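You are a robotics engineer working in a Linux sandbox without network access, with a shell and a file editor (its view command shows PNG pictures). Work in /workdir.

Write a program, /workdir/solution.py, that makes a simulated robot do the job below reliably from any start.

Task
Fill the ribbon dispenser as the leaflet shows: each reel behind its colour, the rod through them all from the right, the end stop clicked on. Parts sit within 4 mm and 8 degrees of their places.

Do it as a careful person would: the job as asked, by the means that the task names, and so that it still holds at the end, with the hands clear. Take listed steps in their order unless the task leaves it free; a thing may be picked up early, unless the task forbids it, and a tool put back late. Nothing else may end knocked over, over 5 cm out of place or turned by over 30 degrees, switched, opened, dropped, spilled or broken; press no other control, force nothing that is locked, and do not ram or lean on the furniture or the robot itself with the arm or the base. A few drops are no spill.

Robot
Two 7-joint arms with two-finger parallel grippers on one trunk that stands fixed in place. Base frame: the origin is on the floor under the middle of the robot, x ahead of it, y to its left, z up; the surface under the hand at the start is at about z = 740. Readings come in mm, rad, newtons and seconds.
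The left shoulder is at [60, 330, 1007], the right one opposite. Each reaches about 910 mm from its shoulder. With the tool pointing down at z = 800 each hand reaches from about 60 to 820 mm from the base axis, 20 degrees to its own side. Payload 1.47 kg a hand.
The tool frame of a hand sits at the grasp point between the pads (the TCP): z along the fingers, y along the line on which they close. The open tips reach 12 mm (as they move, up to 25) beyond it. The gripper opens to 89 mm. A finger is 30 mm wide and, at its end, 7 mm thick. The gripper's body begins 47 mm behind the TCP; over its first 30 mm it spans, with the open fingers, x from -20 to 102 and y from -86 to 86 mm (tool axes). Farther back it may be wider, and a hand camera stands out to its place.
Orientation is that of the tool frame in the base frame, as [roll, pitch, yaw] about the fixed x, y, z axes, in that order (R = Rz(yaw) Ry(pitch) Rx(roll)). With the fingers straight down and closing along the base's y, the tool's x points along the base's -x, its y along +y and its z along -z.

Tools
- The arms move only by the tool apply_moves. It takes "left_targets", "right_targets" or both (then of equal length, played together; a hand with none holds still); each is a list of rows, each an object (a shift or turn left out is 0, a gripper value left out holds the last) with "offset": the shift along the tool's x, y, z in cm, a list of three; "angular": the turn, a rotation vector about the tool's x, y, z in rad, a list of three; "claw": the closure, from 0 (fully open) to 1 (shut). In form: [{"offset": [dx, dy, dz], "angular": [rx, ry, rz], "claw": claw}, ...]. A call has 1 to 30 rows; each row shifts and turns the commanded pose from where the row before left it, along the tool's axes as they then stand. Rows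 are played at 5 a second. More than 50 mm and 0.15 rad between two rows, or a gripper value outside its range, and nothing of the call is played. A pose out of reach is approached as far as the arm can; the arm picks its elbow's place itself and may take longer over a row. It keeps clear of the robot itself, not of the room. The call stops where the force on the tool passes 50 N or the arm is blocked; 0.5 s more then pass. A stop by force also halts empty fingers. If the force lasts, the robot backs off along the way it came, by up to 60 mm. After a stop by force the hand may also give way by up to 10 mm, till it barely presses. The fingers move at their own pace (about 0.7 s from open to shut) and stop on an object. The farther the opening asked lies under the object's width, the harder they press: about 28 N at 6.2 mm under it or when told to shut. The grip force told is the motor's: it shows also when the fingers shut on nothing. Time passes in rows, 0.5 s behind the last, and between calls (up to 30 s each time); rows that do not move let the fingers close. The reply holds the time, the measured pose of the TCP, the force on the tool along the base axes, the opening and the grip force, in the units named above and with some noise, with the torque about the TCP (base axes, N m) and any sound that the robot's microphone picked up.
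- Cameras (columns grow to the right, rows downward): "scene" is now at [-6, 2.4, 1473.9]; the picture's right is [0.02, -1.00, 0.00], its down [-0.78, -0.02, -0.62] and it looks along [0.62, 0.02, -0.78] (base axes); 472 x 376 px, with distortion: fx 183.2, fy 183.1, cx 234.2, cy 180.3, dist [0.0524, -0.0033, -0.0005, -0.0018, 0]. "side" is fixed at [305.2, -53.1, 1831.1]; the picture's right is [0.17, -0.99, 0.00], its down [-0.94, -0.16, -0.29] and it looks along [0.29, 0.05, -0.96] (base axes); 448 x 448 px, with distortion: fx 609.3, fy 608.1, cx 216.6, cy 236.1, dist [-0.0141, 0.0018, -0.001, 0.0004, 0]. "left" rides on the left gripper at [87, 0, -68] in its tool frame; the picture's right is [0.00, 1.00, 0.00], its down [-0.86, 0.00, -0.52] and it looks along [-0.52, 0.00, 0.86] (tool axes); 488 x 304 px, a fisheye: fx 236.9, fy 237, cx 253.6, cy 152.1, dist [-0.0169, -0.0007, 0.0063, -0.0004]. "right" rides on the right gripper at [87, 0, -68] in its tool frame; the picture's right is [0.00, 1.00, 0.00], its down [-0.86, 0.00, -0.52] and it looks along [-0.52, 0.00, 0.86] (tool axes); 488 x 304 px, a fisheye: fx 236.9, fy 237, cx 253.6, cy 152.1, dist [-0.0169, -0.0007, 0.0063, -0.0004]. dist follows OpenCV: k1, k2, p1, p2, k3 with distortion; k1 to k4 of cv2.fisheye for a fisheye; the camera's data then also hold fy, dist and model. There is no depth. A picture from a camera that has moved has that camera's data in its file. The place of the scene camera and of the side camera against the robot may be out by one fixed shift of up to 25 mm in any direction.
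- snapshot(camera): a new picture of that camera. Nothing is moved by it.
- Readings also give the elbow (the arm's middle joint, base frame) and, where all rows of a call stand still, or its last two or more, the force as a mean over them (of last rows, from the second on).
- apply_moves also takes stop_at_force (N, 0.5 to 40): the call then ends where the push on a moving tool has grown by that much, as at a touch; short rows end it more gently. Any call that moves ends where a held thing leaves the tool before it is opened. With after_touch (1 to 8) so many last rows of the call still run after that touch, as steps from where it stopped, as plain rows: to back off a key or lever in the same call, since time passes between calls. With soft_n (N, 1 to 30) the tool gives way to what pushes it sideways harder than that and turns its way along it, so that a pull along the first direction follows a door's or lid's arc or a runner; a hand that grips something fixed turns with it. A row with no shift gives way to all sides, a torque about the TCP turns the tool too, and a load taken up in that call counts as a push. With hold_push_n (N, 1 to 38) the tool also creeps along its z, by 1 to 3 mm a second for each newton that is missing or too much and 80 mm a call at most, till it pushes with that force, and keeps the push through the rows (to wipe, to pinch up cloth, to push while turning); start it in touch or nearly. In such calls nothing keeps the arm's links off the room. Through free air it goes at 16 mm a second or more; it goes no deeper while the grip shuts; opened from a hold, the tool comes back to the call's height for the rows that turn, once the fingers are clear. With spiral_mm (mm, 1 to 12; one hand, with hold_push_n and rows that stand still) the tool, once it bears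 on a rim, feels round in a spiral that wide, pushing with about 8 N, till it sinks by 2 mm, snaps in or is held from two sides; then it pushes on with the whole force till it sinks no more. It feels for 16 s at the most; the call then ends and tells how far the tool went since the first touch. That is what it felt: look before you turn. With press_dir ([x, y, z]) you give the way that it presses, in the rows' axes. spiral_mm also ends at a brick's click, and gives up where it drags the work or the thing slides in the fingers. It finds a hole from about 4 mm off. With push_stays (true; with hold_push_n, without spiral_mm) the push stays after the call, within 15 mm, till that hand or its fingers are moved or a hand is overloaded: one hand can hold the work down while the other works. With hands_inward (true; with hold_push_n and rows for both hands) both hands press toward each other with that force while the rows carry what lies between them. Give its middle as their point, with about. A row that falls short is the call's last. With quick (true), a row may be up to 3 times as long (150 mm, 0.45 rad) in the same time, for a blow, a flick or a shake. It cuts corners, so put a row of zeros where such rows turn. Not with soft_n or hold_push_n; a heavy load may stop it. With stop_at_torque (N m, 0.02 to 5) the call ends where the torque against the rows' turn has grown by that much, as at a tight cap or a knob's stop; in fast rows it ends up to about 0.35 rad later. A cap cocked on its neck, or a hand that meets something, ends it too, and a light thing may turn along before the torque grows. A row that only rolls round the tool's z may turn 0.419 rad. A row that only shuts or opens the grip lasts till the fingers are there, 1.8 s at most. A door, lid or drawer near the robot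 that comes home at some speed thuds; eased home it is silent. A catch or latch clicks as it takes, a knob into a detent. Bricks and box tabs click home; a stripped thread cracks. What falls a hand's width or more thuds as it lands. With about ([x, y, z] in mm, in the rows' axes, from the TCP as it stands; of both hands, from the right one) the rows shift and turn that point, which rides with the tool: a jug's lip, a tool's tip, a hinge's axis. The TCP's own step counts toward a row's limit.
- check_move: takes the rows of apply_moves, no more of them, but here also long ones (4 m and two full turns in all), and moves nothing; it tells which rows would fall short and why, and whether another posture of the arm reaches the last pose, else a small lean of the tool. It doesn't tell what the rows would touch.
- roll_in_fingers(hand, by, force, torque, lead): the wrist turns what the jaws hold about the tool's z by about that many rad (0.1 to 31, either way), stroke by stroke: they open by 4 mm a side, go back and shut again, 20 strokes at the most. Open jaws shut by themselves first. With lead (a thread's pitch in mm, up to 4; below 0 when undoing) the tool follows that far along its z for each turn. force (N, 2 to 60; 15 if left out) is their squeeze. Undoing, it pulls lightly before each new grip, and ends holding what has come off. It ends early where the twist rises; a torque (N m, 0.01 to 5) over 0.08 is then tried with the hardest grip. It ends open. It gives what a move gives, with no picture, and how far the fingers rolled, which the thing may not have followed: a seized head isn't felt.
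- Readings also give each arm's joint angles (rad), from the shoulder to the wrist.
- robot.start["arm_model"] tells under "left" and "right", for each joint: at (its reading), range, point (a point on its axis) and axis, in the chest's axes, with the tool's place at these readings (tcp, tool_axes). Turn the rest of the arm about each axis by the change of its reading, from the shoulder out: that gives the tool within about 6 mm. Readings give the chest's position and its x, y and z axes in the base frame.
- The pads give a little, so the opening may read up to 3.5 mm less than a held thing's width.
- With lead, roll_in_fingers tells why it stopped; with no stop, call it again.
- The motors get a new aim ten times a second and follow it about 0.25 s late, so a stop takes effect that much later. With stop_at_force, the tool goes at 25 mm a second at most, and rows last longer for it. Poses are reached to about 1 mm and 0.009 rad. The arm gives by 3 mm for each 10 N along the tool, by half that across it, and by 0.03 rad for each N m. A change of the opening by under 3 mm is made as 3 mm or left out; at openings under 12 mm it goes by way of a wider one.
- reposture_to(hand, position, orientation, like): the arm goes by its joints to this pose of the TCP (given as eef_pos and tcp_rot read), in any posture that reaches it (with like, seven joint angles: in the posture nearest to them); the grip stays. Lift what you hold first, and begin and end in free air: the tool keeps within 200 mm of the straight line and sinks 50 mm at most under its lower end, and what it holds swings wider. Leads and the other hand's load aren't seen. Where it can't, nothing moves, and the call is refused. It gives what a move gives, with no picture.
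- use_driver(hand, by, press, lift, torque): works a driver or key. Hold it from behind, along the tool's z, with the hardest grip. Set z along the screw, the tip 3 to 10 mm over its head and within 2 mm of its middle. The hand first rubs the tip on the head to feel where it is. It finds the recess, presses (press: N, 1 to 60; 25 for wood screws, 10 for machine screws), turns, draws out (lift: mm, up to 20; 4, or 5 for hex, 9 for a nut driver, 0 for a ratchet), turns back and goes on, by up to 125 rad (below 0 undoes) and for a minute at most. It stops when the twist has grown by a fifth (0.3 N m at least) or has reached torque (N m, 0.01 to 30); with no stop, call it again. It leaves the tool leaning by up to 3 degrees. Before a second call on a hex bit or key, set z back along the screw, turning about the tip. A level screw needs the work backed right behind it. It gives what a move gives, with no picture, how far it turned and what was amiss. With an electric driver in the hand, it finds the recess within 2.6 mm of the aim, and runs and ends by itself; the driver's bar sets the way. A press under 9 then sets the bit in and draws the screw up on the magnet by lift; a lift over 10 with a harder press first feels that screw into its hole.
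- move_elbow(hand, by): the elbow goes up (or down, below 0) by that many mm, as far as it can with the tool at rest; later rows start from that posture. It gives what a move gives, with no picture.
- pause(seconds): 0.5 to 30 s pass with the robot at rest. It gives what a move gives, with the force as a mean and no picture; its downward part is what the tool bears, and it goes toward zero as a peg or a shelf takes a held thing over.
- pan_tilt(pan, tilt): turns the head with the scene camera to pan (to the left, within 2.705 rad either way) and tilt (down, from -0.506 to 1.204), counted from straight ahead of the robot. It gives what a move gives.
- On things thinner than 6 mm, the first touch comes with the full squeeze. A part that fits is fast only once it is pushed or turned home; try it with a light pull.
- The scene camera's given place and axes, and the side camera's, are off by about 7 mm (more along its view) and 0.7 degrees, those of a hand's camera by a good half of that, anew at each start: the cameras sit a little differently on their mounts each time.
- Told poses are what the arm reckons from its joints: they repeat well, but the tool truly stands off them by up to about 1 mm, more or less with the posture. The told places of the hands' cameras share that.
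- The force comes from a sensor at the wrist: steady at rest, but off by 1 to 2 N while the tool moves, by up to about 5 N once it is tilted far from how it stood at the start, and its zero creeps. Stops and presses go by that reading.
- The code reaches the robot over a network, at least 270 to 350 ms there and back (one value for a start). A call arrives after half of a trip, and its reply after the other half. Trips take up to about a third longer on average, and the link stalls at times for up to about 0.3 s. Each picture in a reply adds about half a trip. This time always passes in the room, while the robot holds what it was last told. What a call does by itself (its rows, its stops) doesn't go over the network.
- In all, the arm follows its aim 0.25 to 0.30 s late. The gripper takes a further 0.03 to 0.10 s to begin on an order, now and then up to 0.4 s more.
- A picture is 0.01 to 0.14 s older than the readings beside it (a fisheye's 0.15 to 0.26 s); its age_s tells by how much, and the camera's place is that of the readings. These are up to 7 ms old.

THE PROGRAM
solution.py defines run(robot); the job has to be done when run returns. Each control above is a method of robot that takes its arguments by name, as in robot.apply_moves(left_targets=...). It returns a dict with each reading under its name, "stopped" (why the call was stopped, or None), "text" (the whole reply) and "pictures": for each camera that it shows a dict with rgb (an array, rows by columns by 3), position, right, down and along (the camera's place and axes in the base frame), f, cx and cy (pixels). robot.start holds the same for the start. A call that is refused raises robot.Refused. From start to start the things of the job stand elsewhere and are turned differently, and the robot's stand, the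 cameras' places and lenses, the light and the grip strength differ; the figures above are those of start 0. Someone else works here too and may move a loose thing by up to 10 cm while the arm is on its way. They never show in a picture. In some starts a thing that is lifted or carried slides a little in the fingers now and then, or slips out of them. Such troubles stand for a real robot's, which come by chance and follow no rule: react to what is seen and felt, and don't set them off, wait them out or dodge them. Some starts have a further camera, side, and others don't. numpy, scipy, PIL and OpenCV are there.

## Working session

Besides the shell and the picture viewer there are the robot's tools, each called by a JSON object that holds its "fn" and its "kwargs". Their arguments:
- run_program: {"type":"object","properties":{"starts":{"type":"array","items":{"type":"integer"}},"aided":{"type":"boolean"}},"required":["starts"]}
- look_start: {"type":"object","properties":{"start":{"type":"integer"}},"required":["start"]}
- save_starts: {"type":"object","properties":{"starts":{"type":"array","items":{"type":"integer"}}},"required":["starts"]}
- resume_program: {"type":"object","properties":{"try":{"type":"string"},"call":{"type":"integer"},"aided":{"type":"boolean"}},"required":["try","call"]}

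Start 0 reads:
clock: 0.0
left_eef_pos: [412.4, 210.0, 1084.7]
left_tcp_rot: [-3.142, 0.0, 3.142]
left_force: [0.0, 0.0, 0.0]
left_torque: [0.0, 0.0, 0.0]
left_width: 88.7
left_grasp_force: 0.2
left_joint angles: [0.651, -0.374, -0.26, 2.061, -0.094, 1.443, -2.723]
left_elbow: [20.8, 377.0, 1298.0]
right_eef_pos: [443.3, -676.1, 1017.9]
right_tcp_rot: [3.141, 0.0, -3.14]
right_force: [0.0, 0.0, 0.0]
right_torque: [0.0, 0.0, 0.0]
right_width: 88.7
right_grasp_force: 0.0
right_joint angles: [-0.681, 0.131, -0.058, 1.737, 0.007, 1.274, 2.4]
right_elbow: [127.9, -389.0, 1291.0]
chest position: [-0.1, 0.0, 1007.0]
chest axes: [[1.0, -0.0004, 0.0], [0.0004, 1.0, 0.0], [0.0, 0.0, 1.0]]
head pan, tilt: [0.024, 0.902]
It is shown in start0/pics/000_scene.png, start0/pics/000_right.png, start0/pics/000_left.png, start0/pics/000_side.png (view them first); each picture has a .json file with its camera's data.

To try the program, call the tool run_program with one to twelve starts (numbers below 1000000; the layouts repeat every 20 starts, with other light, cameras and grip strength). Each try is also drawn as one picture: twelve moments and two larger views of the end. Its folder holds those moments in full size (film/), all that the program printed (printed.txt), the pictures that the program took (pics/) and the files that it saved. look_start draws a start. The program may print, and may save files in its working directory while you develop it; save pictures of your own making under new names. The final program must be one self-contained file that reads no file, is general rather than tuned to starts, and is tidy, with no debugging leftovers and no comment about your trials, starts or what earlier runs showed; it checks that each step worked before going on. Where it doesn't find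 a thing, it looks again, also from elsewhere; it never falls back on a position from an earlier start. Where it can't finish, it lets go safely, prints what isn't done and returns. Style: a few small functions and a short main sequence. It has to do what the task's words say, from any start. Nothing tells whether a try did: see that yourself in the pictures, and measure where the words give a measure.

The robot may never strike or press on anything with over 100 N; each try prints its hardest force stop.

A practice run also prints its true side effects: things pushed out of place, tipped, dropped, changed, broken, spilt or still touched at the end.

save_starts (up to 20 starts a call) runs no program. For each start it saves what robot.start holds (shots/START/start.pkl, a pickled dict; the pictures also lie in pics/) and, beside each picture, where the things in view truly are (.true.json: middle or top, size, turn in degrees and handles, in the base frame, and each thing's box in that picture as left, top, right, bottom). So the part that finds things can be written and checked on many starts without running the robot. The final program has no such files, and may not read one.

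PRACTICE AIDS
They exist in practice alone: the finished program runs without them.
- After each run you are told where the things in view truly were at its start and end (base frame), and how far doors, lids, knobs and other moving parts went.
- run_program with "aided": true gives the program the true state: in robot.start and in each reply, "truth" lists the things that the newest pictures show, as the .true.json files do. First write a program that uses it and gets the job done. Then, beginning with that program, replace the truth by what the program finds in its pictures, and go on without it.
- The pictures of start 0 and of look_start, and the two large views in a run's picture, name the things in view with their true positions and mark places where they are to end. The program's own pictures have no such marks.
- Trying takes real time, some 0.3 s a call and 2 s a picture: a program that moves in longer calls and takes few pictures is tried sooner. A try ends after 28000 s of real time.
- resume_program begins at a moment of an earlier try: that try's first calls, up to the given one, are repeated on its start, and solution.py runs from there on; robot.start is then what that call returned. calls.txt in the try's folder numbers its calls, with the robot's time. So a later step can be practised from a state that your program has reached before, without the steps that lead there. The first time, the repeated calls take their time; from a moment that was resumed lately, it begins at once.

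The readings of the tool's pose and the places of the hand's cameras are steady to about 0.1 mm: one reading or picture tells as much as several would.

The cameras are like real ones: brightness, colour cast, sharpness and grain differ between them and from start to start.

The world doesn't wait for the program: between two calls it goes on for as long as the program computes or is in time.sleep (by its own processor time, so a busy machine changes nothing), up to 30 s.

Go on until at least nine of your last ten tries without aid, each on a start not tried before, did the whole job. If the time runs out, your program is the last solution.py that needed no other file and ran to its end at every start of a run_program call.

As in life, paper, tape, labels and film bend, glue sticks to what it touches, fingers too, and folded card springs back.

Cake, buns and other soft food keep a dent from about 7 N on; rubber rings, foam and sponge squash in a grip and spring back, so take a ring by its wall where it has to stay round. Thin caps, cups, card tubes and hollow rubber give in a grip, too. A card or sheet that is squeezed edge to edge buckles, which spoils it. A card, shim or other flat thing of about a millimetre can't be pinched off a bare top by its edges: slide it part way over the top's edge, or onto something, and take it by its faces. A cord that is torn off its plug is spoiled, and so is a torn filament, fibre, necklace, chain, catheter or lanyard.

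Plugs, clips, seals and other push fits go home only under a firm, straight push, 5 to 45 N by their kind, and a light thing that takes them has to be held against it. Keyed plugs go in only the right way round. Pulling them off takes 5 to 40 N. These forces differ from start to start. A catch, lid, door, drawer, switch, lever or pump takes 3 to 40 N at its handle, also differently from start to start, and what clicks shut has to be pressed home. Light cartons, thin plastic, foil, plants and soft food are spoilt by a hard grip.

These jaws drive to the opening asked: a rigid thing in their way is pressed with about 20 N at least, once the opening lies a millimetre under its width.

```bash
cd /workdir; ls -laR . | head -50; cat start0/pics/*.json
```

```text
.:
total 16
drwxr-xr-x  4 agent agent 4096 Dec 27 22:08 .
drwxr-xr-x 22 root  root  4096 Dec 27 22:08 ..
drwxr-xr-x  2 agent agent 4096 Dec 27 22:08 pics
drwxr-xr-x  3 agent agent 4096 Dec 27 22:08 start0

./pics:
total 8
drwxr-xr-x 2 agent agent 4096 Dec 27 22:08 .
drwxr-xr-x 4 agent agent 4096 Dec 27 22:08 ..

./start0:
total 12
drwxr-xr-x 3 agent agent 4096 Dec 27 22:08 .
drwxr-xr-x 4 agent agent 4096 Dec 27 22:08 ..
drwxr-xr-x 2 agent agent 4096 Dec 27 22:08 pics

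./start0/pics:
total 972
drwxr-xr-x 2 agent agent   4096 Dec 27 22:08 .
drwxr-xr-x 3 agent agent   4096 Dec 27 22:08 ..
-rw-r--r-- 1 agent agent    271 Jan  1  1970 000_left.json
-rw-r--r-- 1 agent agent 208167 Jan  1  1970 000_left.png
-rw-r--r-- 1 agent agent    274 Jan  1  1970 000_right.json
-rw-r--r-- 1 agent agent 179652 Jan  1  1970 000_right.png
-rw-r--r-- 1 agent agent    271 Jan  1  1970 000_scene.json
-rw-r--r-- 1 agent agent 282973 Jan  1  1970 000_scene.png
-rw-r--r-- 1 agent agent    273 Jan  1  1970 000_side.json
-rw-r--r-- 1 agent agent 291367 Jan  1  1970 000_side.png
{"position": [325.7, 209.5, 1152.7], "right": [0.001, 1.0, -0.0006], "down": [0.8549, -0.0006, 0.5188], "along": [0.5188, -0.001, -0.8549], "f": 236.9, "cx": 253.6, "cy": 152.1, "fy": 237.0, "dist": [-0.0169, -0.0007, 0.0063, -0.0004], "model": "fisheye", "age_s": 0.189}{"position": [356.3, -676.4, 1086.1], "right": [-0.0003, 1.0, -0.0008], "down": [0.8551, 0.0006, 0.5185], "along": [0.5185, -0.0005, -0.8551], "f": 236.9, "cx": 253.6, "cy": 152.1, "fy": 237.0, "dist": [-0.0169, -0.0007, 0.0063, -0.0004], "model": "fisheye", "age_s": 0.211}{"position": [-6.0, 2.4, 1473.9], "right": [0.0243, -0.9997, 0.0], "down": [-0.7842, -0.0191, -0.6202], "along": [0.62, 0.0151, -0.7845], "f": 183.2, "cx": 234.2, "cy": 180.3, "fy": 183.1, "dist": [0.0524, -0.0033, -0.0005, -0.0018, 0], "model": "radial", "age_s": 0.076}{"position": [305.2, -53.1, 1831.1], "right": [0.1657, -0.9862, 0.0], "down": [-0.944, -0.1586, -0.2892], "along": [0.2852, 0.0479, -0.9573], "f": 609.3, "cx": 216.6, "cy": 236.1, "fy": 608.1, "dist": [-0.0141, 0.0018, -0.001, 0.0004, 0], "model": "radial", "age_s": 0.068}
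```

View /workdir/start0/pics/000_scene.png

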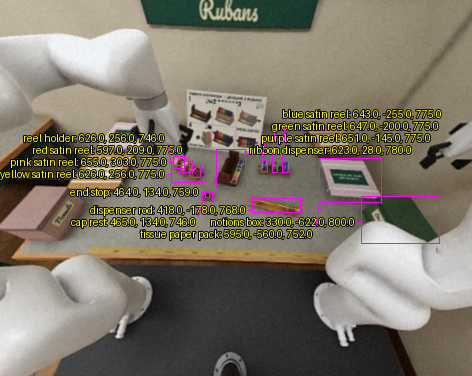

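View /workdir/start0/pics/000_right.png

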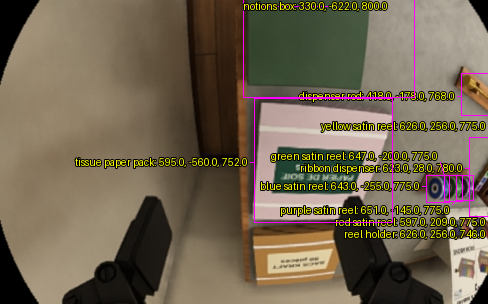

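View /workdir/start0/pics/000_left.png

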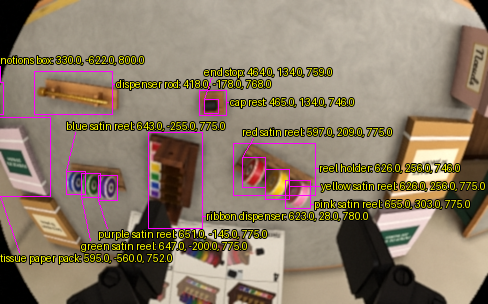

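View /workdir/start0/pics/000_side.png

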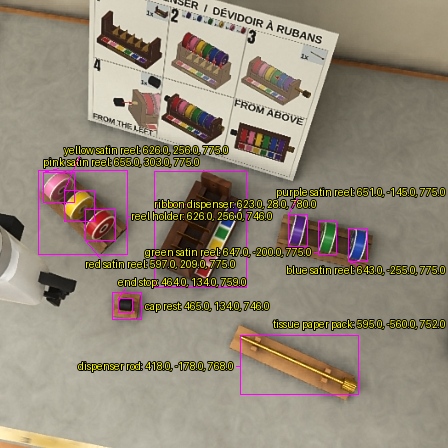

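{"fn": "save_starts", "kwargs": {"starts": [0,1,2,3,4,5,6,7,8,9,10,11,12,13,14,15,16,17,18,19]}}

```text
shots/0: start.pkl, pics/000_scene.true.json, pics/000_right.true.json, pics/000_left.true.json, pics/000_side.true.json
shots/1: start.pkl, pics/000_scene.true.json, pics/000_right.true.json, pics/000_left.true.json, pics/000_side.true.json
shots/2: start.pkl, pics/000_scene.true.json, pics/000_right.true.json, pics/000_left.true.json, pics/000_side.true.json
shots/3: start.pkl, pics/000_scene.true.json, pics/000_right.true.json, pics/000_left.true.json, pics/000_side.true.json
shots/4: start.pkl, pics/000_scene.true.json, pics/000_right.true.json, pics/000_left.true.json, pics/000_side.true.json
shots/5: start.pkl, pics/000_scene.true.json, pics/000_right.true.json, pics/000_left.true.json, pics/000_side.true.json
shots/6: start.pkl, pics/000_scene.true.json, pics/000_right.true.json, pics/000_left.true.json, pics/000_side.true.json
shots/7: start.pkl, pics/000_scene.true.json, pics/000_right.true.json, pics/000_left.true.json, pics/000_side.true.json
shots/8: start.pkl, pics/000_scene.true.json, pics/000_right.true.json, pics/000_left.true.json, pics/000_side.true.json
shots/9: start.pkl, pics/000_scene.true.json, pics/000_right.true.json, pics/000_left.true.json, pics/000_side.true.json
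shots/10: start.pkl, pics/000_scene.true.json, pics/000_right.true.json, pics/000_left.true.json, pics/000_side.true.json
shots/11: start.pkl, pics/000_scene.true.json, pics/000_right.true.json, pics/000_left.true.json, pics/000_side.true.json
shots/12: start.pkl, pics/000_scene.true.json, pics/000_right.true.json, pics/000_left.true.json, pics/000_side.true.json
shots/13: start.pkl, pics/000_scene.true.json, pics/000_right.true.json, pics/000_left.true.json, pics/000_side.true.json
shots/14: start.pkl, pics/000_scene.true.json, pics/000_right.true.json, pics/000_left.true.json, pics/000_side.true.json
shots/15: start.pkl, pics/000_scene.true.json, pics/000_right.true.json, pics/000_left.true.json, pics/000_side.true.json
shots/16: start.pkl, pics/000_scene.true.json, pics/000_right.true.json, pics/000_left.true.json, pics/000_side.true.json
shots/17: start.pkl, pics/000_scene.true.json, pics/000_right.true.json, pics/000_left.true.json, pics/000_side.true.json
shots/18: start.pkl, pics/000_scene.true.json, pics/000_right.true.json, pics/000_left.true.json, pics/000_side.true.json
shots/19: start.pkl, pics/000_scene.true.json, pics/000_right.true.json, pics/000_left.true.json, pics/000_side.true.json
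```

```bash
cd /workdir; ls -R shots | head -40; ls pics | head; nproc; free -g; python3 -c "import cv2,scipy,numpy,sys;print(cv2.__version__,scipy.__version__,numpy.__version__,sys.version)"; pip list 2>/dev/null
```

```text
shots:
0
1
10
11
12
13
14
15
16
17
18
19
2
3
4
5
6
7
8
9

shots/0:
pics
start.pkl

shots/0/pics:
000_left.json
000_left.png
000_left.true.json
000_right.json
000_right.png
000_right.true.json
000_scene.json
000_scene.png
000_scene.true.json
000_side.json
000_side.png
000_side.true.json

2
               total        used        free      shared  buff/cache   available
Mem:               3           0           3           0           0           3
Swap:              0           0           0
4.12.0 1.16.1 2.3.5 3.13.15 (main, Aug  5 2026, 12:25:43) [GCC 15.3.0]
```

```bash
cd /workdir; python3 -c "
import json,pickle
print(json.dumps(json.load(open('shots/0/pics/000_scene.true.json')),indent=None))
print(json.dumps(json.load(open('shots/0/pics/000_side.true.json')),indent=None))
s=pickle.load(open('shots/0/start.pkl','rb'))
for k,v in s.items():
    if k=='pictures':
        for c,p in v.items(): print(c,{a:(b if a!='rgb' else b.shape) for a,b in p.items()})
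    else: print(k,':',v)
"
```

```text
{"time_s": 0.0, "things": [{"name": "ribbon dispenser", "centre": [623.0, 28.0, 780.0], "size": [177.0, 105.0, 80.0], "yaw": -15.0, "tilt": 0, "foot_top_z": [740.0, 820.0], "box": [216, 149, 245, 187]}, {"name": "pink satin reel", "centre": [655.0, 303.0, 775.0], "size": [56.0, 56.0, 20.0], "yaw": 58.0, "tilt": 90, "foot_top_z": [747.0, 803.0], "box": [173, 156, 184, 168]}, {"name": "yellow satin reel", "centre": [626.0, 256.0, 775.0], "size": [56.0, 56.0, 20.0], "yaw": 58.0, "tilt": 90, "foot_top_z": [747.0, 803.0], "box": [181, 161, 192, 172]}, {"name": "red satin reel", "centre": [597.0, 209.0, 775.0], "size": [56.0, 56.0, 20.0], "yaw": 58.0, "tilt": 90, "foot_top_z": [747.0, 803.0], "box": [189, 165, 200, 177]}, {"name": "purple satin reel", "centre": [651.0, -145.0, 775.0], "size": [56.0, 56.0, 20.0], "yaw": 86.0, "tilt": 90, "foot_top_z": [747.0, 803.0], "box": [261, 160, 267, 171]}, {"name": "green satin reel", "centre": [647.0, -200.0, 775.0], "size": [56.0, 56.0, 20.0], "yaw": 86.0, "tilt": 90, "foot_top_z": [747.0, 803.0], "box": [272, 161, 277, 172]}, {"name": "blue satin reel", "centre": [643.0, -255.0, 775.0], "size": [56.0, 56.0, 20.0], "yaw": 86.0, "tilt": 90, "foot_top_z": [747.0, 803.0], "box": [282, 161, 289, 172]}, {"name": "dispenser rod", "centre": [418.0, -178.0, 768.0], "size": [22.0, 22.0, 212.0], "yaw": -14.0, "tilt": 90, "foot_top_z": [755.0, 781.0], "box": [252, 198, 300, 212]}, {"name": "end stop", "centre": [464.0, 134.0, 759.0], "size": [22.0, 22.0, 22.0], "yaw": -178.0, "tilt": 90, "foot_top_z": [747.0, 771.0], "box": [205, 192, 209, 197]}, {"name": "notions box", "centre": [330.0, -622.0, 800.0], "size": [170.0, 115.0, 120.0], "yaw": 180.0, "tilt": 0, "foot_top_z": [740.0, 860.0], "box": [361, 196, 439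, 243]}, {"name": "tissue paper pack", "centre": [595.0, -560.0, 752.0], "size": [220.0, 240.0, 25.0], "yaw": -93.0, "tilt": 0, "foot_top_z": [740.0, 765.0], "box": [319, 158, 381, 202]}, {"name": "cap rest", "centre": [465.0, 134.0, 746.0], "size": [44.0, 44.0, 12.0], "yaw": -87.0, "tilt": 0, "foot_top_z": [740.0, 751.0], "box": [202, 192, 212, 201]}, {"name": "reel holder", "centre": [626.0, 256.0, 746.0], "size": [170.0, 70.0, 12.0], "yaw": -122.0, "tilt": 0, "foot_top_z": [740.0, 752.0], "box": [171, 165, 205, 182]}]}
{"time_s": 0.0, "things": [{"name": "ribbon dispenser", "centre": [623.0, 28.0, 780.0], "size": [177.0, 105.0, 80.0], "yaw": -15.0, "tilt": 0, "foot_top_z": [740.0, 820.0], "box": [154, 171, 246, 287]}, {"name": "pink satin reel", "centre": [655.0, 303.0, 775.0], "size": [56.0, 56.0, 20.0], "yaw": 58.0, "tilt": 90, "foot_top_z": [747.0, 803.0], "box": [43, 172, 74, 202]}, {"name": "yellow satin reel", "centre": [626.0, 256.0, 775.0], "size": [56.0, 56.0, 20.0], "yaw": 58.0, "tilt": 90, "foot_top_z": [747.0, 803.0], "box": [64, 190, 94, 221]}, {"name": "red satin reel", "centre": [597.0, 209.0, 775.0], "size": [56.0, 56.0, 20.0], "yaw": 58.0, "tilt": 90, "foot_top_z": [747.0, 803.0], "box": [85, 209, 115, 240]}, {"name": "purple satin reel", "centre": [651.0, -145.0, 775.0], "size": [56.0, 56.0, 20.0], "yaw": 86.0, "tilt": 90, "foot_top_z": [747.0, 803.0], "box": [288, 214, 307, 246]}, {"name": "green satin reel", "centre": [647.0, -200.0, 775.0], "size": [56.0, 56.0, 20.0], "yaw": 86.0, "tilt": 90, "foot_top_z": [747.0, 803.0], "box": [318, 221, 336, 254]}, {"name": "blue satin reel", "centre": [643.0, -255.0, 775.0], "size": [56.0, 56.0, 20.0], "yaw": 86.0, "tilt": 90, "foot_top_z": [747.0, 803.0], "box": [348, 228, 367, 261]}, {"name": "dispenser rod",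 "centre": [418.0, -178.0, 768.0], "size": [22.0, 22.0, 212.0], "yaw": -14.0, "tilt": 90, "foot_top_z": [755.0, 781.0], "box": [240, 335, 358, 394]}, {"name": "end stop", "centre": [464.0, 134.0, 759.0], "size": [22.0, 22.0, 22.0], "yaw": -178.0, "tilt": 90, "foot_top_z": [747.0, 771.0], "box": [118, 298, 132, 312]}, {"name": "notions box", "centre": [330.0, -622.0, 800.0], "size": [170.0, 115.0, 120.0], "yaw": 180.0, "tilt": 0, "foot_top_z": [740.0, 860.0]}, {"name": "tissue paper pack", "centre": [595.0, -560.0, 752.0], "size": [220.0, 240.0, 25.0], "yaw": -93.0, "tilt": 0, "foot_top_z": [740.0, 765.0], "box": [449, 318, 454, 356]}, {"name": "cap rest", "centre": [465.0, 134.0, 746.0], "size": [44.0, 44.0, 12.0], "yaw": -87.0, "tilt": 0, "foot_top_z": [740.0, 751.0], "box": [112, 292, 141, 319]}, {"name": "reel holder", "centre": [626.0, 256.0, 746.0], "size": [170.0, 70.0, 12.0], "yaw": -122.0, "tilt": 0, "foot_top_z": [740.0, 752.0], "box": [38, 170, 127, 254]}]}
stopped : None
text : clock: 0.0
left_eef_pos: [412.4, 210.0, 1084.7]
left_tcp_rot: [-3.142, 0.0, 3.142]
left_force: [0.0, 0.0, 0.0]
left_torque: [0.0, 0.0, 0.0]
left_width: 88.7
left_grasp_force: 0.2
left_joint angles: [0.651, -0.374, -0.26, 2.061, -0.094, 1.443, -2.723]
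left_elbow: [20.8, 377.0, 1298.0]
right_eef_pos: [443.3, -676.1, 1017.9]
right_tcp_rot: [3.141, 0.0, -3.14]
right_force: [0.0, 0.0, 0.0]
right_torque: [0.0, 0.0, 0.0]
right_width: 88.7
right_grasp_force: 0.0
right_joint angles: [-0.681, 0.131, -0.058, 1.737, 0.007, 1.274, 2.4]
right_elbow: [127.9, -389.0, 1291.0]
chest position: [-0.1, 0.0, 1007.0]
chest axes: [[1.0, -0.0004, 0.0], [0.0004, 1.0, 0.0], [0.0, 0.0, 1.0]]
head pan, tilt: [0.024, 0.902]
clock : 0.0
left_eef_pos : [412.4, 210.0, 1084.7]
left_tcp_rot : [-3.142, 0.0, 3.142]
left_force : [0.0, 0.0, 0.0]
left_torque : [0.0, 0.0, 0.0]
left_width : 88.7
left_grasp_force : 0.2
left_joint angles : [0.651, -0.374, -0.26, 2.061, -0.094, 1.443, -2.723]
left_elbow : [20.8, 377.0, 1298.0]
right_eef_pos : [443.3, -676.1, 1017.9]
right_tcp_rot : [3.141, 0.0, -3.14]
right_force : [0.0, 0.0, 0.0]
right_torque : [0.0, 0.0, 0.0]
right_width : 88.7
right_grasp_force : 0.0
right_joint angles : [-0.681, 0.131, -0.058, 1.737, 0.007, 1.274, 2.4]
right_elbow : [127.9, -389.0, 1291.0]
chest position : [-0.1, 0.0, 1007.0]
chest axes : [[1.0, -0.0004, 0.0], [0.0004, 1.0, 0.0], [0.0, 0.0, 1.0]]
head pan, tilt : [0.024, 0.902]
scene {'position': array([  -6. ,    2.4, 1473.9]), 'right': array([ 0.0243, -0.9997,  0.    ]), 'down': array([-0.7842, -0.0191, -0.6202]), 'along': array([ 0.62  ,  0.0151, -0.7845]), 'f': 183.2, 'cx': 234.2, 'cy': 180.3, 'fy': 183.1, 'dist': array([ 0.0524, -0.0033, -0.0005, -0.0018,  0.    ]), 'model': 'radial', 'age_s': 0.076, 'rgb': (376, 472, 3)}
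right {'position': array([ 356.3, -676.4, 1086.1]), 'right': array([-3.e-04,  1.e+00, -8.e-04]), 'down': array([8.551e-01, 6.000e-04, 5.185e-01]), 'along': array([ 5.185e-01, -5.000e-04, -8.551e-01]), 'f': 236.9, 'cx': 253.6, 'cy': 152.1, 'fy': 237.0, 'dist': array([-0.0169, -0.0007,  0.0063, -0.0004]), 'model': 'fisheye', 'age_s': 0.211, 'rgb': (304, 488, 3)}
left {'position': array([ 325.7,  209.5, 1152.7]), 'right': array([ 1.e-03,  1.e+00, -6.e-04]), 'down': array([ 8.549e-01, -6.000e-04,  5.188e-01]), 'along': array([ 0.5188, -0.001 , -0.8549]), 'f': 236.9, 'cx': 253.6, 'cy': 152.1, 'fy': 237.0, 'dist': array([-0.0169, -0.0007,  0.0063, -0.0004]), 'model': 'fisheye', 'age_s': 0.189, 'rgb': (304, 488, 3)}
side {'position': array([ 305.2,  -53.1, 1831.1]), 'right': array([ 0.1657, -0.9862,  0.    ]), 'down': array([-0.944 , -0.1586, -0.2892]), 'along': array([ 0.2852,  0.0479, -0.9573]), 'f': 609.3, 'cx': 216.6, 'cy': 236.1, 'fy': 608.1, 'dist': array([-0.0141,  0.0018, -0.001 ,  0.0004,  0.    ]), 'model': 'radial', 'age_s': 0.068, 'rgb': (448, 448, 3)}
arm_model : {'left': {'at': [0.65031, -0.37315, -0.26005, 2.06054, -0.09477, 1.44321, -2.72202], 'range': [[-3.05433, 3.05433], [-2.02458, 2.05949], [-3.05433, 3.05433], [-0.05236, 3.15905], [-3.05433, 3.05433], [-1.65806, 3.10669], [-3.05433, 3.05433]], 'point': [[60.0, 330.0, 0.0], [60.0, 330.0, 0.0], [-25.0, 394.7, 272.8], [20.8, 376.8, 291.3], [343.0, 241.1, 324.3], [343.0, 241.1, 324.3], [412.4, 210.2, 227.3]], 'axis': [[0.0, 0.0, -1.0], [0.6054, 0.7959, 0.0], [0.2901, -0.2207, -0.9312], [0.3945, 0.9141, -0.0937], [-0.9059, 0.4039, 0.1272], [0.4073, 0.9133, 0.0002], [-0.0001, -0.0001, 1.0]], 'slides': [False, False, False, False, False, False, False], 'tcp': [412.4, 210.2, 77.5], 'tool_axes': [[-1.0, -0.0002, -0.0001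], [-0.0002, 1.0, 0.0001], [0.0001, 0.0001, -1.0]]}, 'right': {'at': [-0.68015, 0.13125, -0.05725, 1.7359, 0.00768, 1.27479, 2.4007], 'range': [[-3.05433, 3.05433], [-2.02458, 2.05949], [-3.05433, 3.05433], [-0.05236, 3.15905], [-3.05433, 3.05433], [-1.65806, 3.10669], [-3.05433, 3.05433]], 'point': [[60.0, -330.0, 0.0], [60.0, -330.0, 0.0], [89.8, -354.1, 290.5], [128.3, -389.1, 283.6], [387.5, -624.6, 257.8], [387.5, -624.6, 257.8], [443.7, -675.9, 160.8]], 'axis': [[0.0, 0.0, 1.0], [0.6289, 0.7775, 0.0], [0.1018, -0.0823, 0.9914], [0.672, 0.7405, -0.0075], [0.7068, -0.6444, -0.2918], [0.6737, 0.739, -0.0002], [-0.0001, -0.0001, -1.0]], 'slides': [False, False, False, False, False, False, False], 'tcp': [443.7, -675.9, 11.0], 'tool_axes': [[-1.0, -0.0017, 0.0001], [-0.0017, 1.0, -0.0001], [-0.0001, -0.0001, -1.0]]}}
```

```bash
cd /workdir; mkdir -p v; python3 -c "
from PIL import Image
im=Image.open('shots/0/pics/000_side.png'); im.resize((1344,1344),Image.LANCZOS).save('v/a.png')
im=Image.open('shots/0/pics/000_left.png'); im.resize((488*3,304*3),Image.LANCZOS).save('v/b.png')
"
```

```text
(no output)
```

View /workdir/v/a.png

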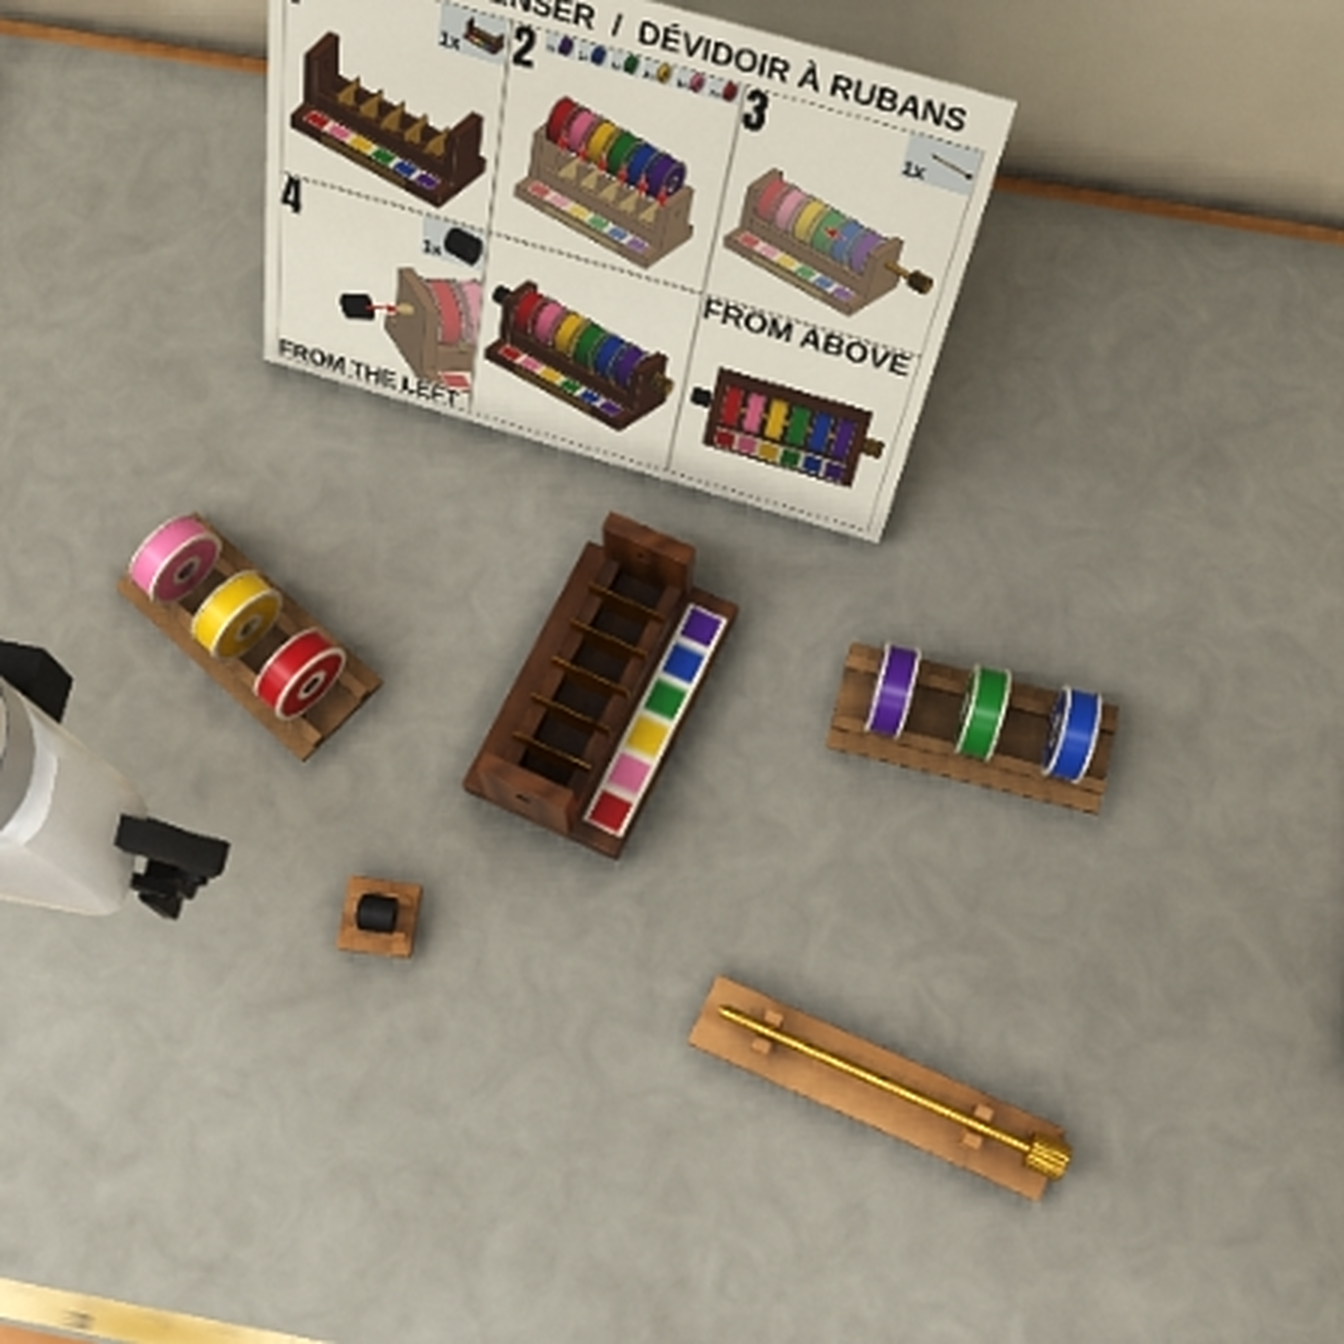

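View /workdir/v/b.png

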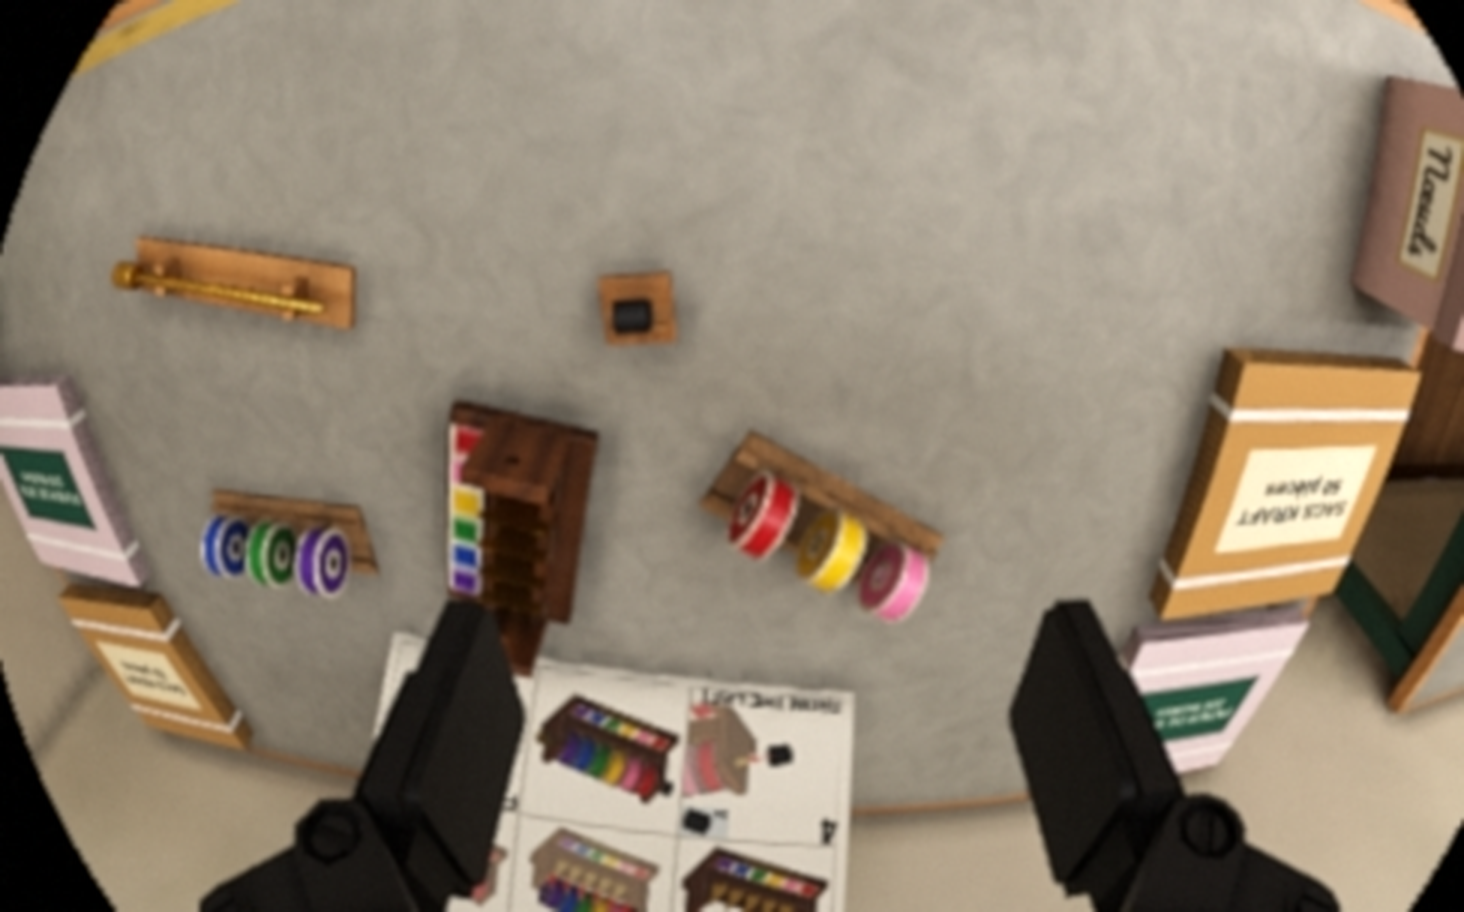

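```bash
cd /workdir; python3 -c "
import json,pickle,glob
from PIL import Image
for s in range(20):
    st=pickle.load(open(f'shots/{s}/start.pkl','rb'))
    T={}
    for f in glob.glob(f'shots/{s}/pics/*.true.json'):
        for t in json.load(open(f))['things']:
            T[(t['name'],tuple(t['centre']))]=t
    print('==',s,list(st['pictures']),'L',st['left_eef_pos'],'R',st['right_eef_pos'],st['head pan, tilt'])
    print('   '+'; '.join(f\"{k[0].replace(' satin reel','')} {[int(x) for x in k[1]]} {int(t['yaw'])}\" for k,t in T.items()))
for k in range(2):
  W=Image.new('RGB',(448*4,448*3))
  for i in range(10):
    s=k*10+i
    W.paste(Image.open(f'shots/{s}/pics/000_side.png'),((i%4)*448,(i//4)*448))
  W.save(f'v/side{k}.png')
"
```

```text
== 0 ['scene', 'right', 'left', 'side'] L [412.4, 210.0, 1084.7] R [443.3, -676.1, 1017.9] [0.024, 0.902]
   ribbon dispenser [623, 28, 780] -15; pink [655, 303, 775] 58; yellow [626, 256, 775] 58; red [597, 209, 775] 58; purple [651, -145, 775] 86; green [647, -200, 775] 86; blue [643, -255, 775] 86; dispenser rod [418, -178, 768] -14; end stop [464, 134, 759] -178; notions box [330, -622, 800] 180; tissue paper pack [595, -560, 752] -93; cap rest [465, 134, 746] -87; reel holder [626, 256, 746] -122
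== 1 ['scene', 'right', 'left', 'side'] L [432.9, 163.8, 1043.8] R [408.0, -218.3, 1077.0] [-0.148, 0.915]
   ribbon dispenser [629, -1, 780] -33; pink [672, 296, 775] 54; yellow [640, 251, 775] 54; red [609, 207, 775] 55; purple [597, -179, 775] 126; green [629, -223, 775] 126; blue [661, -268, 775] 126; dispenser rod [477, -291, 768] -10; end stop [425, 84, 759] 179; cap rest [426, 84, 746] -90; rod rest [477, -285, 755] -100; reel holder [640, 251, 746] -126; reel holder [629, -223, 746] -54
== 2 ['scene', 'right', 'left', 'side'] L [379.3, 571.1, 1083.8] R [489.9, -262.7, 1015.6] [0.012, 0.895]
   ribbon dispenser [641, -78, 780] 175; pink [635, 295, 775] 119; yellow [662, 247, 775] 119; red [689, 199, 775] 119; purple [566, -228, 775] 60; green [539, -276, 775] 60; blue [512, -323, 775] 60; dispenser rod [409, -218, 768] 4; end stop [501, 106, 759] -146; reel holder [539, -276, 746] -120; rod rest [408, -213, 755] -86; notions box [380, 622, 800] 0; paper bag pack [645, 560, 755] -88
== 3 ['scene', 'right', 'left', 'side'] L [462.6, 267.4, 1015.8] R [474.8, -133.0, 1002.9] [-0.026, 0.918]
   ribbon dispenser [500, 55, 780] -169; pink [602, 319, 775] 110; yellow [621, 268, 775] 110; red [641, 216, 775] 111; purple [630, -125, 775] 98; green [638, -179, 775] 98; blue [647, -234, 775] 98; dispenser rod [441, -150, 768] 14; end stop [475, 195, 759] -149; rod rest [439, -145, 755] -76; cap rest [476, 195, 746] -58; reel holder [638, -179, 746] -82; reel holder [621, 268, 746] -70
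== 4 ['scene', 'right', 'left', 'side'] L [444.7, 673.9, 999.1] R [437.3, -152.7, 1011.6] [-0.14, 0.965]
   ribbon dispenser [579, 29, 780] 92; pink [719, 332, 775] 93; yellow [723, 277, 775] 93; red [726, 222, 775] 93; purple [661, -261, 775] 69; green [641, -312, 775] 69; blue [622, -363, 775] 69; dispenser rod [449, -142, 768] -18; end stop [518, 218, 759] -179; notions box [380, 672, 800] 0; rod rest [450, -137, 755] -108; paper bag pack [645, 610, 755] -88; reel holder [641, -312, 746] -111; leaflet [840, -80, 873] -90
== 5 ['scene', 'right', 'left', 'side'] L [448.9, 254.7, 1043.0] R [437.0, -150.3, 1040.1] [-0.028, 0.909]
   ribbon dispenser [605, 75, 780] -38; pink [641, 348, 775] 82; yellow [633, 294, 775] 82; red [626, 240, 775] 82; purple [607, -80, 775] 82; green [600, -135, 775] 82; blue [593, -189, 775] 83; dispenser rod [392, -156, 768] 26; end stop [427, 265, 759] 149; rod rest [389, -151, 755] -64; cap rest [427, 264, 746] -120; reel holder [600, -135, 746] -98; reel holder [633, 294, 746] -98
== 6 ['scene', 'right', 'left', 'side'] L [438.4, 147.3, 1044.0] R [369.0, -279.6, 1097.4] [-0.155, 0.956]
   ribbon dispenser [484, -43, 780] 66; pink [566, 235, 775] 87; yellow [563, 181, 775] 87; red [561, 126, 775] 87; purple [531, -316, 775] 90; green [531, -371, 775] 90; blue [530, -426, 775] 90; dispenser rod [425, -339, 768] 6; end stop [461, 156, 759] -146; cap rest [462, 156, 746] -55; reel holder [563, 181, 746] -93; rod rest [423, -333, 755] -84; reel holder [531, -371, 746] -90
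== 7 ['scene', 'right', 'left', 'side'] L [357.0, 599.0, 1036.0] R [436.9, -240.6, 1078.9] [0.059, 0.705]
   ribbon dispenser [633, -4, 780] -103; pink [696, 341, 775] 108; yellow [713, 289, 775] 109; red [731, 237, 775] 109; purple [708, -182, 775] 102; green [719, -236, 775] 102; blue [731, -290, 775] 102; dispenser rod [589, -310, 768] 7; end stop [513, 138, 759] 161; notions box [430, 672, 800] 0; rod rest [587, -304, 755] -83; reel holder [719, -236, 746] -78; paper bag pack [695, 610, 755] -88
== 8 ['scene', 'right', 'left', 'side'] L [369.0, 131.0, 1084.7] R [444.3, -674.8, 1016.5] [0.056, 0.934]
   ribbon dispenser [522, 72, 780] -112; pink [549, 335, 775] 102; yellow [561, 281, 775] 102; red [572, 228, 775] 102; purple [674, -203, 775] 54; green [642, -247, 775] 54; blue [610, -292, 775] 54; dispenser rod [473, -162, 768] 20; end stop [357, 133, 759] -178; notions box [330, -622, 800] 180; tissue paper pack [595, -560, 752] -93; cap rest [357, 133, 746] -87; reel holder [561, 281, 746] -78; leaflet [738, 185, 873] -88
== 9 ['scene', 'right', 'left', 'side'] L [452.6, 202.0, 1072.1] R [351.1, -605.4, 1096.6] [-0.106, 0.899]
   ribbon dispenser [525, 52, 780] -179; pink [607, 302, 775] 116; yellow [631, 253, 775] 116; red [655, 203, 775] 116; purple [698, -235, 775] 123; green [728, -282, 775] 123; blue [758, -328, 775] 123; dispenser rod [522, -224, 768] 27; end stop [407, 183, 759] 161; notions box [380, -672, 800] -180; cap rest [407, 183, 746] -108; reel holder [631, 253, 746] -64
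== 10 ['scene', 'right', 'left', 'side'] L [449.3, 669.6, 1041.3] R [532.2, -287.5, 1019.2] [0.028, 0.812]
   ribbon dispenser [660, -18, 780] -144; pink [689, 296, 775] 112; yellow [710, 245, 775] 112; red [731, 194, 775] 113; purple [581, -194, 775] 91; green [582, -249, 775] 91; blue [582, -304, 775] 91; dispenser rod [466, -264, 768] -11; end stop [465, 177, 759] -163; notions box [380, 672, 800] 0; reel holder [582, -249, 746] -89; rod rest [467, -258, 755] -101; paper bag pack [645, 610, 755] -88; tissue paper pack [645, -610, 752] -93
== 11 ['scene', 'right', 'left', 'side'] L [427.6, 286.5, 1036.3] R [455.3, -82.4, 1018.1] [0.03, 0.932]
   ribbon dispenser [542, 79, 780] -1; pink [671, 363, 775] 61; yellow [645, 315, 775] 61; red [618, 267, 775] 61; purple [534, -30, 775] 75; green [520, -83, 775] 75; blue [506, -137, 775] 75; dispenser rod [389, -134, 768] -8; end stop [382, 229, 759] 160; reel holder [520, -83, 746] -105; rod rest [389, -128, 755] -98; cap rest [382, 229, 746] -109; reel holder [645, 315, 746] -119
== 12 ['scene', 'right', 'left', 'side'] L [401.1, 232.5, 1084.0] R [382.6, -567.2, 1071.9] [-0.007, 0.726]
   ribbon dispenser [569, 55, 780] 9; pink [685, 390, 775] 79; yellow [674, 336, 775] 79; red [664, 282, 775] 79; purple [723, -100, 775] 61; green [697, -148, 775] 61; blue [671, -197, 775] 62; dispenser rod [467, -225, 768] -29; end stop [566, 287, 759] 153; notions box [380, -622, 800] 180; cap rest [567, 286, 746] -116; tissue paper pack [645, -560, 752] -93; reel holder [674, 336, 746] -101
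== 13 ['scene', 'right', 'left', 'side'] L [422.5, 188.1, 1056.0] R [420.8, -193.0, 1074.7] [0.005, 0.782]
   ribbon dispenser [609, 43, 780] -33; pink [644, 340, 775] 73; yellow [628, 287, 775] 73; red [612, 235, 775] 74; purple [645, -239, 775] 87; green [642, -294, 775] 87; blue [640, -349, 775] 87; dispenser rod [534, -223, 768] 3; end stop [435, 79, 759] -141; cap rest [435, 79, 746] -51; rod rest [533, -217, 755] -87; reel holder [628, 287, 746] -107; reel holder [642, -294, 746] -93
== 14 ['scene', 'right', 'left', 'side'] L [356.6, 295.4, 1100.8] R [455.8, -81.3, 994.3] [0.237, 0.956]
   ribbon dispenser [551, 129, 780] 142; pink [627, 458, 775] 52; yellow [593, 415, 775] 52; red [559, 371, 775] 52; purple [556, -23, 775] 72; green [539, -75, 775] 72; blue [522, -127, 775] 72; dispenser rod [366, -97, 768] 14; end stop [422, 370, 759] -174; reel holder [539, -75, 746] -108; rod rest [363, -92, 755] -76; cap rest [423, 370, 746] -84; leaflet [840, 82, 873] -80; reel holder [593, 415, 746] -128
== 15 ['scene', 'right', 'left', 'side'] L [376.0, 269.5, 1097.1] R [393.4, -551.6, 1046.9] [0.049, 0.89]
   ribbon dispenser [666, 118, 780] 41; pink [712, 435, 775] 64; yellow [687, 386, 775] 64; red [663, 336, 775] 64; purple [707, -64, 775] 101; green [718, -118, 775] 101; blue [728, -172, 775] 101; dispenser rod [626, -176, 768] -2; end stop [527, 267, 759] -165; notions box [430, -572, 800] -180; cap rest [528, 267, 746] -74; tissue paper pack [695, -510, 752] -93
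== 16 ['scene', 'right', 'left', 'side'] L [372.0, 122.4, 1095.6] R [479.6, -276.0, 1019.3] [-0.182, 0.883]
   ribbon dispenser [546, -88, 780] 155; pink [614, 239, 775] 90; yellow [615, 184, 775] 91; red [615, 129, 775] 91; purple [773, -271, 775] 57; green [743, -317, 775] 57; blue [712, -363, 775] 57; dispenser rod [463, -319, 768] 33; end stop [449, 140, 759] -167; rod rest [460, -315, 755] -57; cap rest [449, 140, 746] -77; reel holder [743, -317, 746] -123; reel holder [615, 184, 746] -89
== 17 ['scene', 'right', 'left', 'side'] L [388.3, 251.7, 1077.6] R [440.4, -141.5, 1050.4] [0.161, 0.902]
   ribbon dispenser [580, 100, 780] 123; pink [664, 454, 775] 70; yellow [645, 402, 775] 70; red [626, 350, 775] 70; purple [698, -64, 775] 106; green [713, -117, 775] 106; blue [729, -170, 775] 106; dispenser rod [514, -160, 768] 11; end stop [442, 290, 759] -168; rod rest [512, -154, 755] -79; cap rest [443, 290, 746] -78; reel holder [713, -117, 746] -74; reel holder [645, 402, 746] -110
== 18 ['scene', 'right', 'left', 'side'] L [448.1, 670.4, 1016.2] R [444.6, -216.5, 1094.7] [0.002, 0.89]
   ribbon dispenser [637, -5, 780] 131; pink [646, 320, 775] 113; yellow [668, 270, 775] 113; red [689, 219, 775] 113; purple [682, -176, 775] 109; green [700, -228, 775] 109; blue [719, -280, 775] 110; dispenser rod [461, -129, 768] -4; end stop [430, 87, 759] 164; notions box [380, 672, 800] 0; paper bag pack [645, 610, 755] -88; rod rest [461, -124, 755] -93; reel holder [700, -228, 746] -71
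== 19 ['scene', 'right', 'left', 'side'] L [447.9, 670.8, 1040.7] R [344.7, -611.5, 1007.5] [0.042, 1.023]
   ribbon dispenser [667, 0, 780] -118; pink [624, 324, 775] 99; yellow [633, 270, 775] 100; red [642, 215, 775] 100; purple [692, -200, 775] 81; green [683, -254, 775] 81; blue [674, -308, 775] 81; dispenser rod [572, -311, 768] -2; end stop [478, 128, 759] -155; notions box [380, -672, 800] 180; notions box [380, 672, 800] 0; paper bag pack [645, 610, 755] -88; tissue paper pack [645, -610, 752] -93
```

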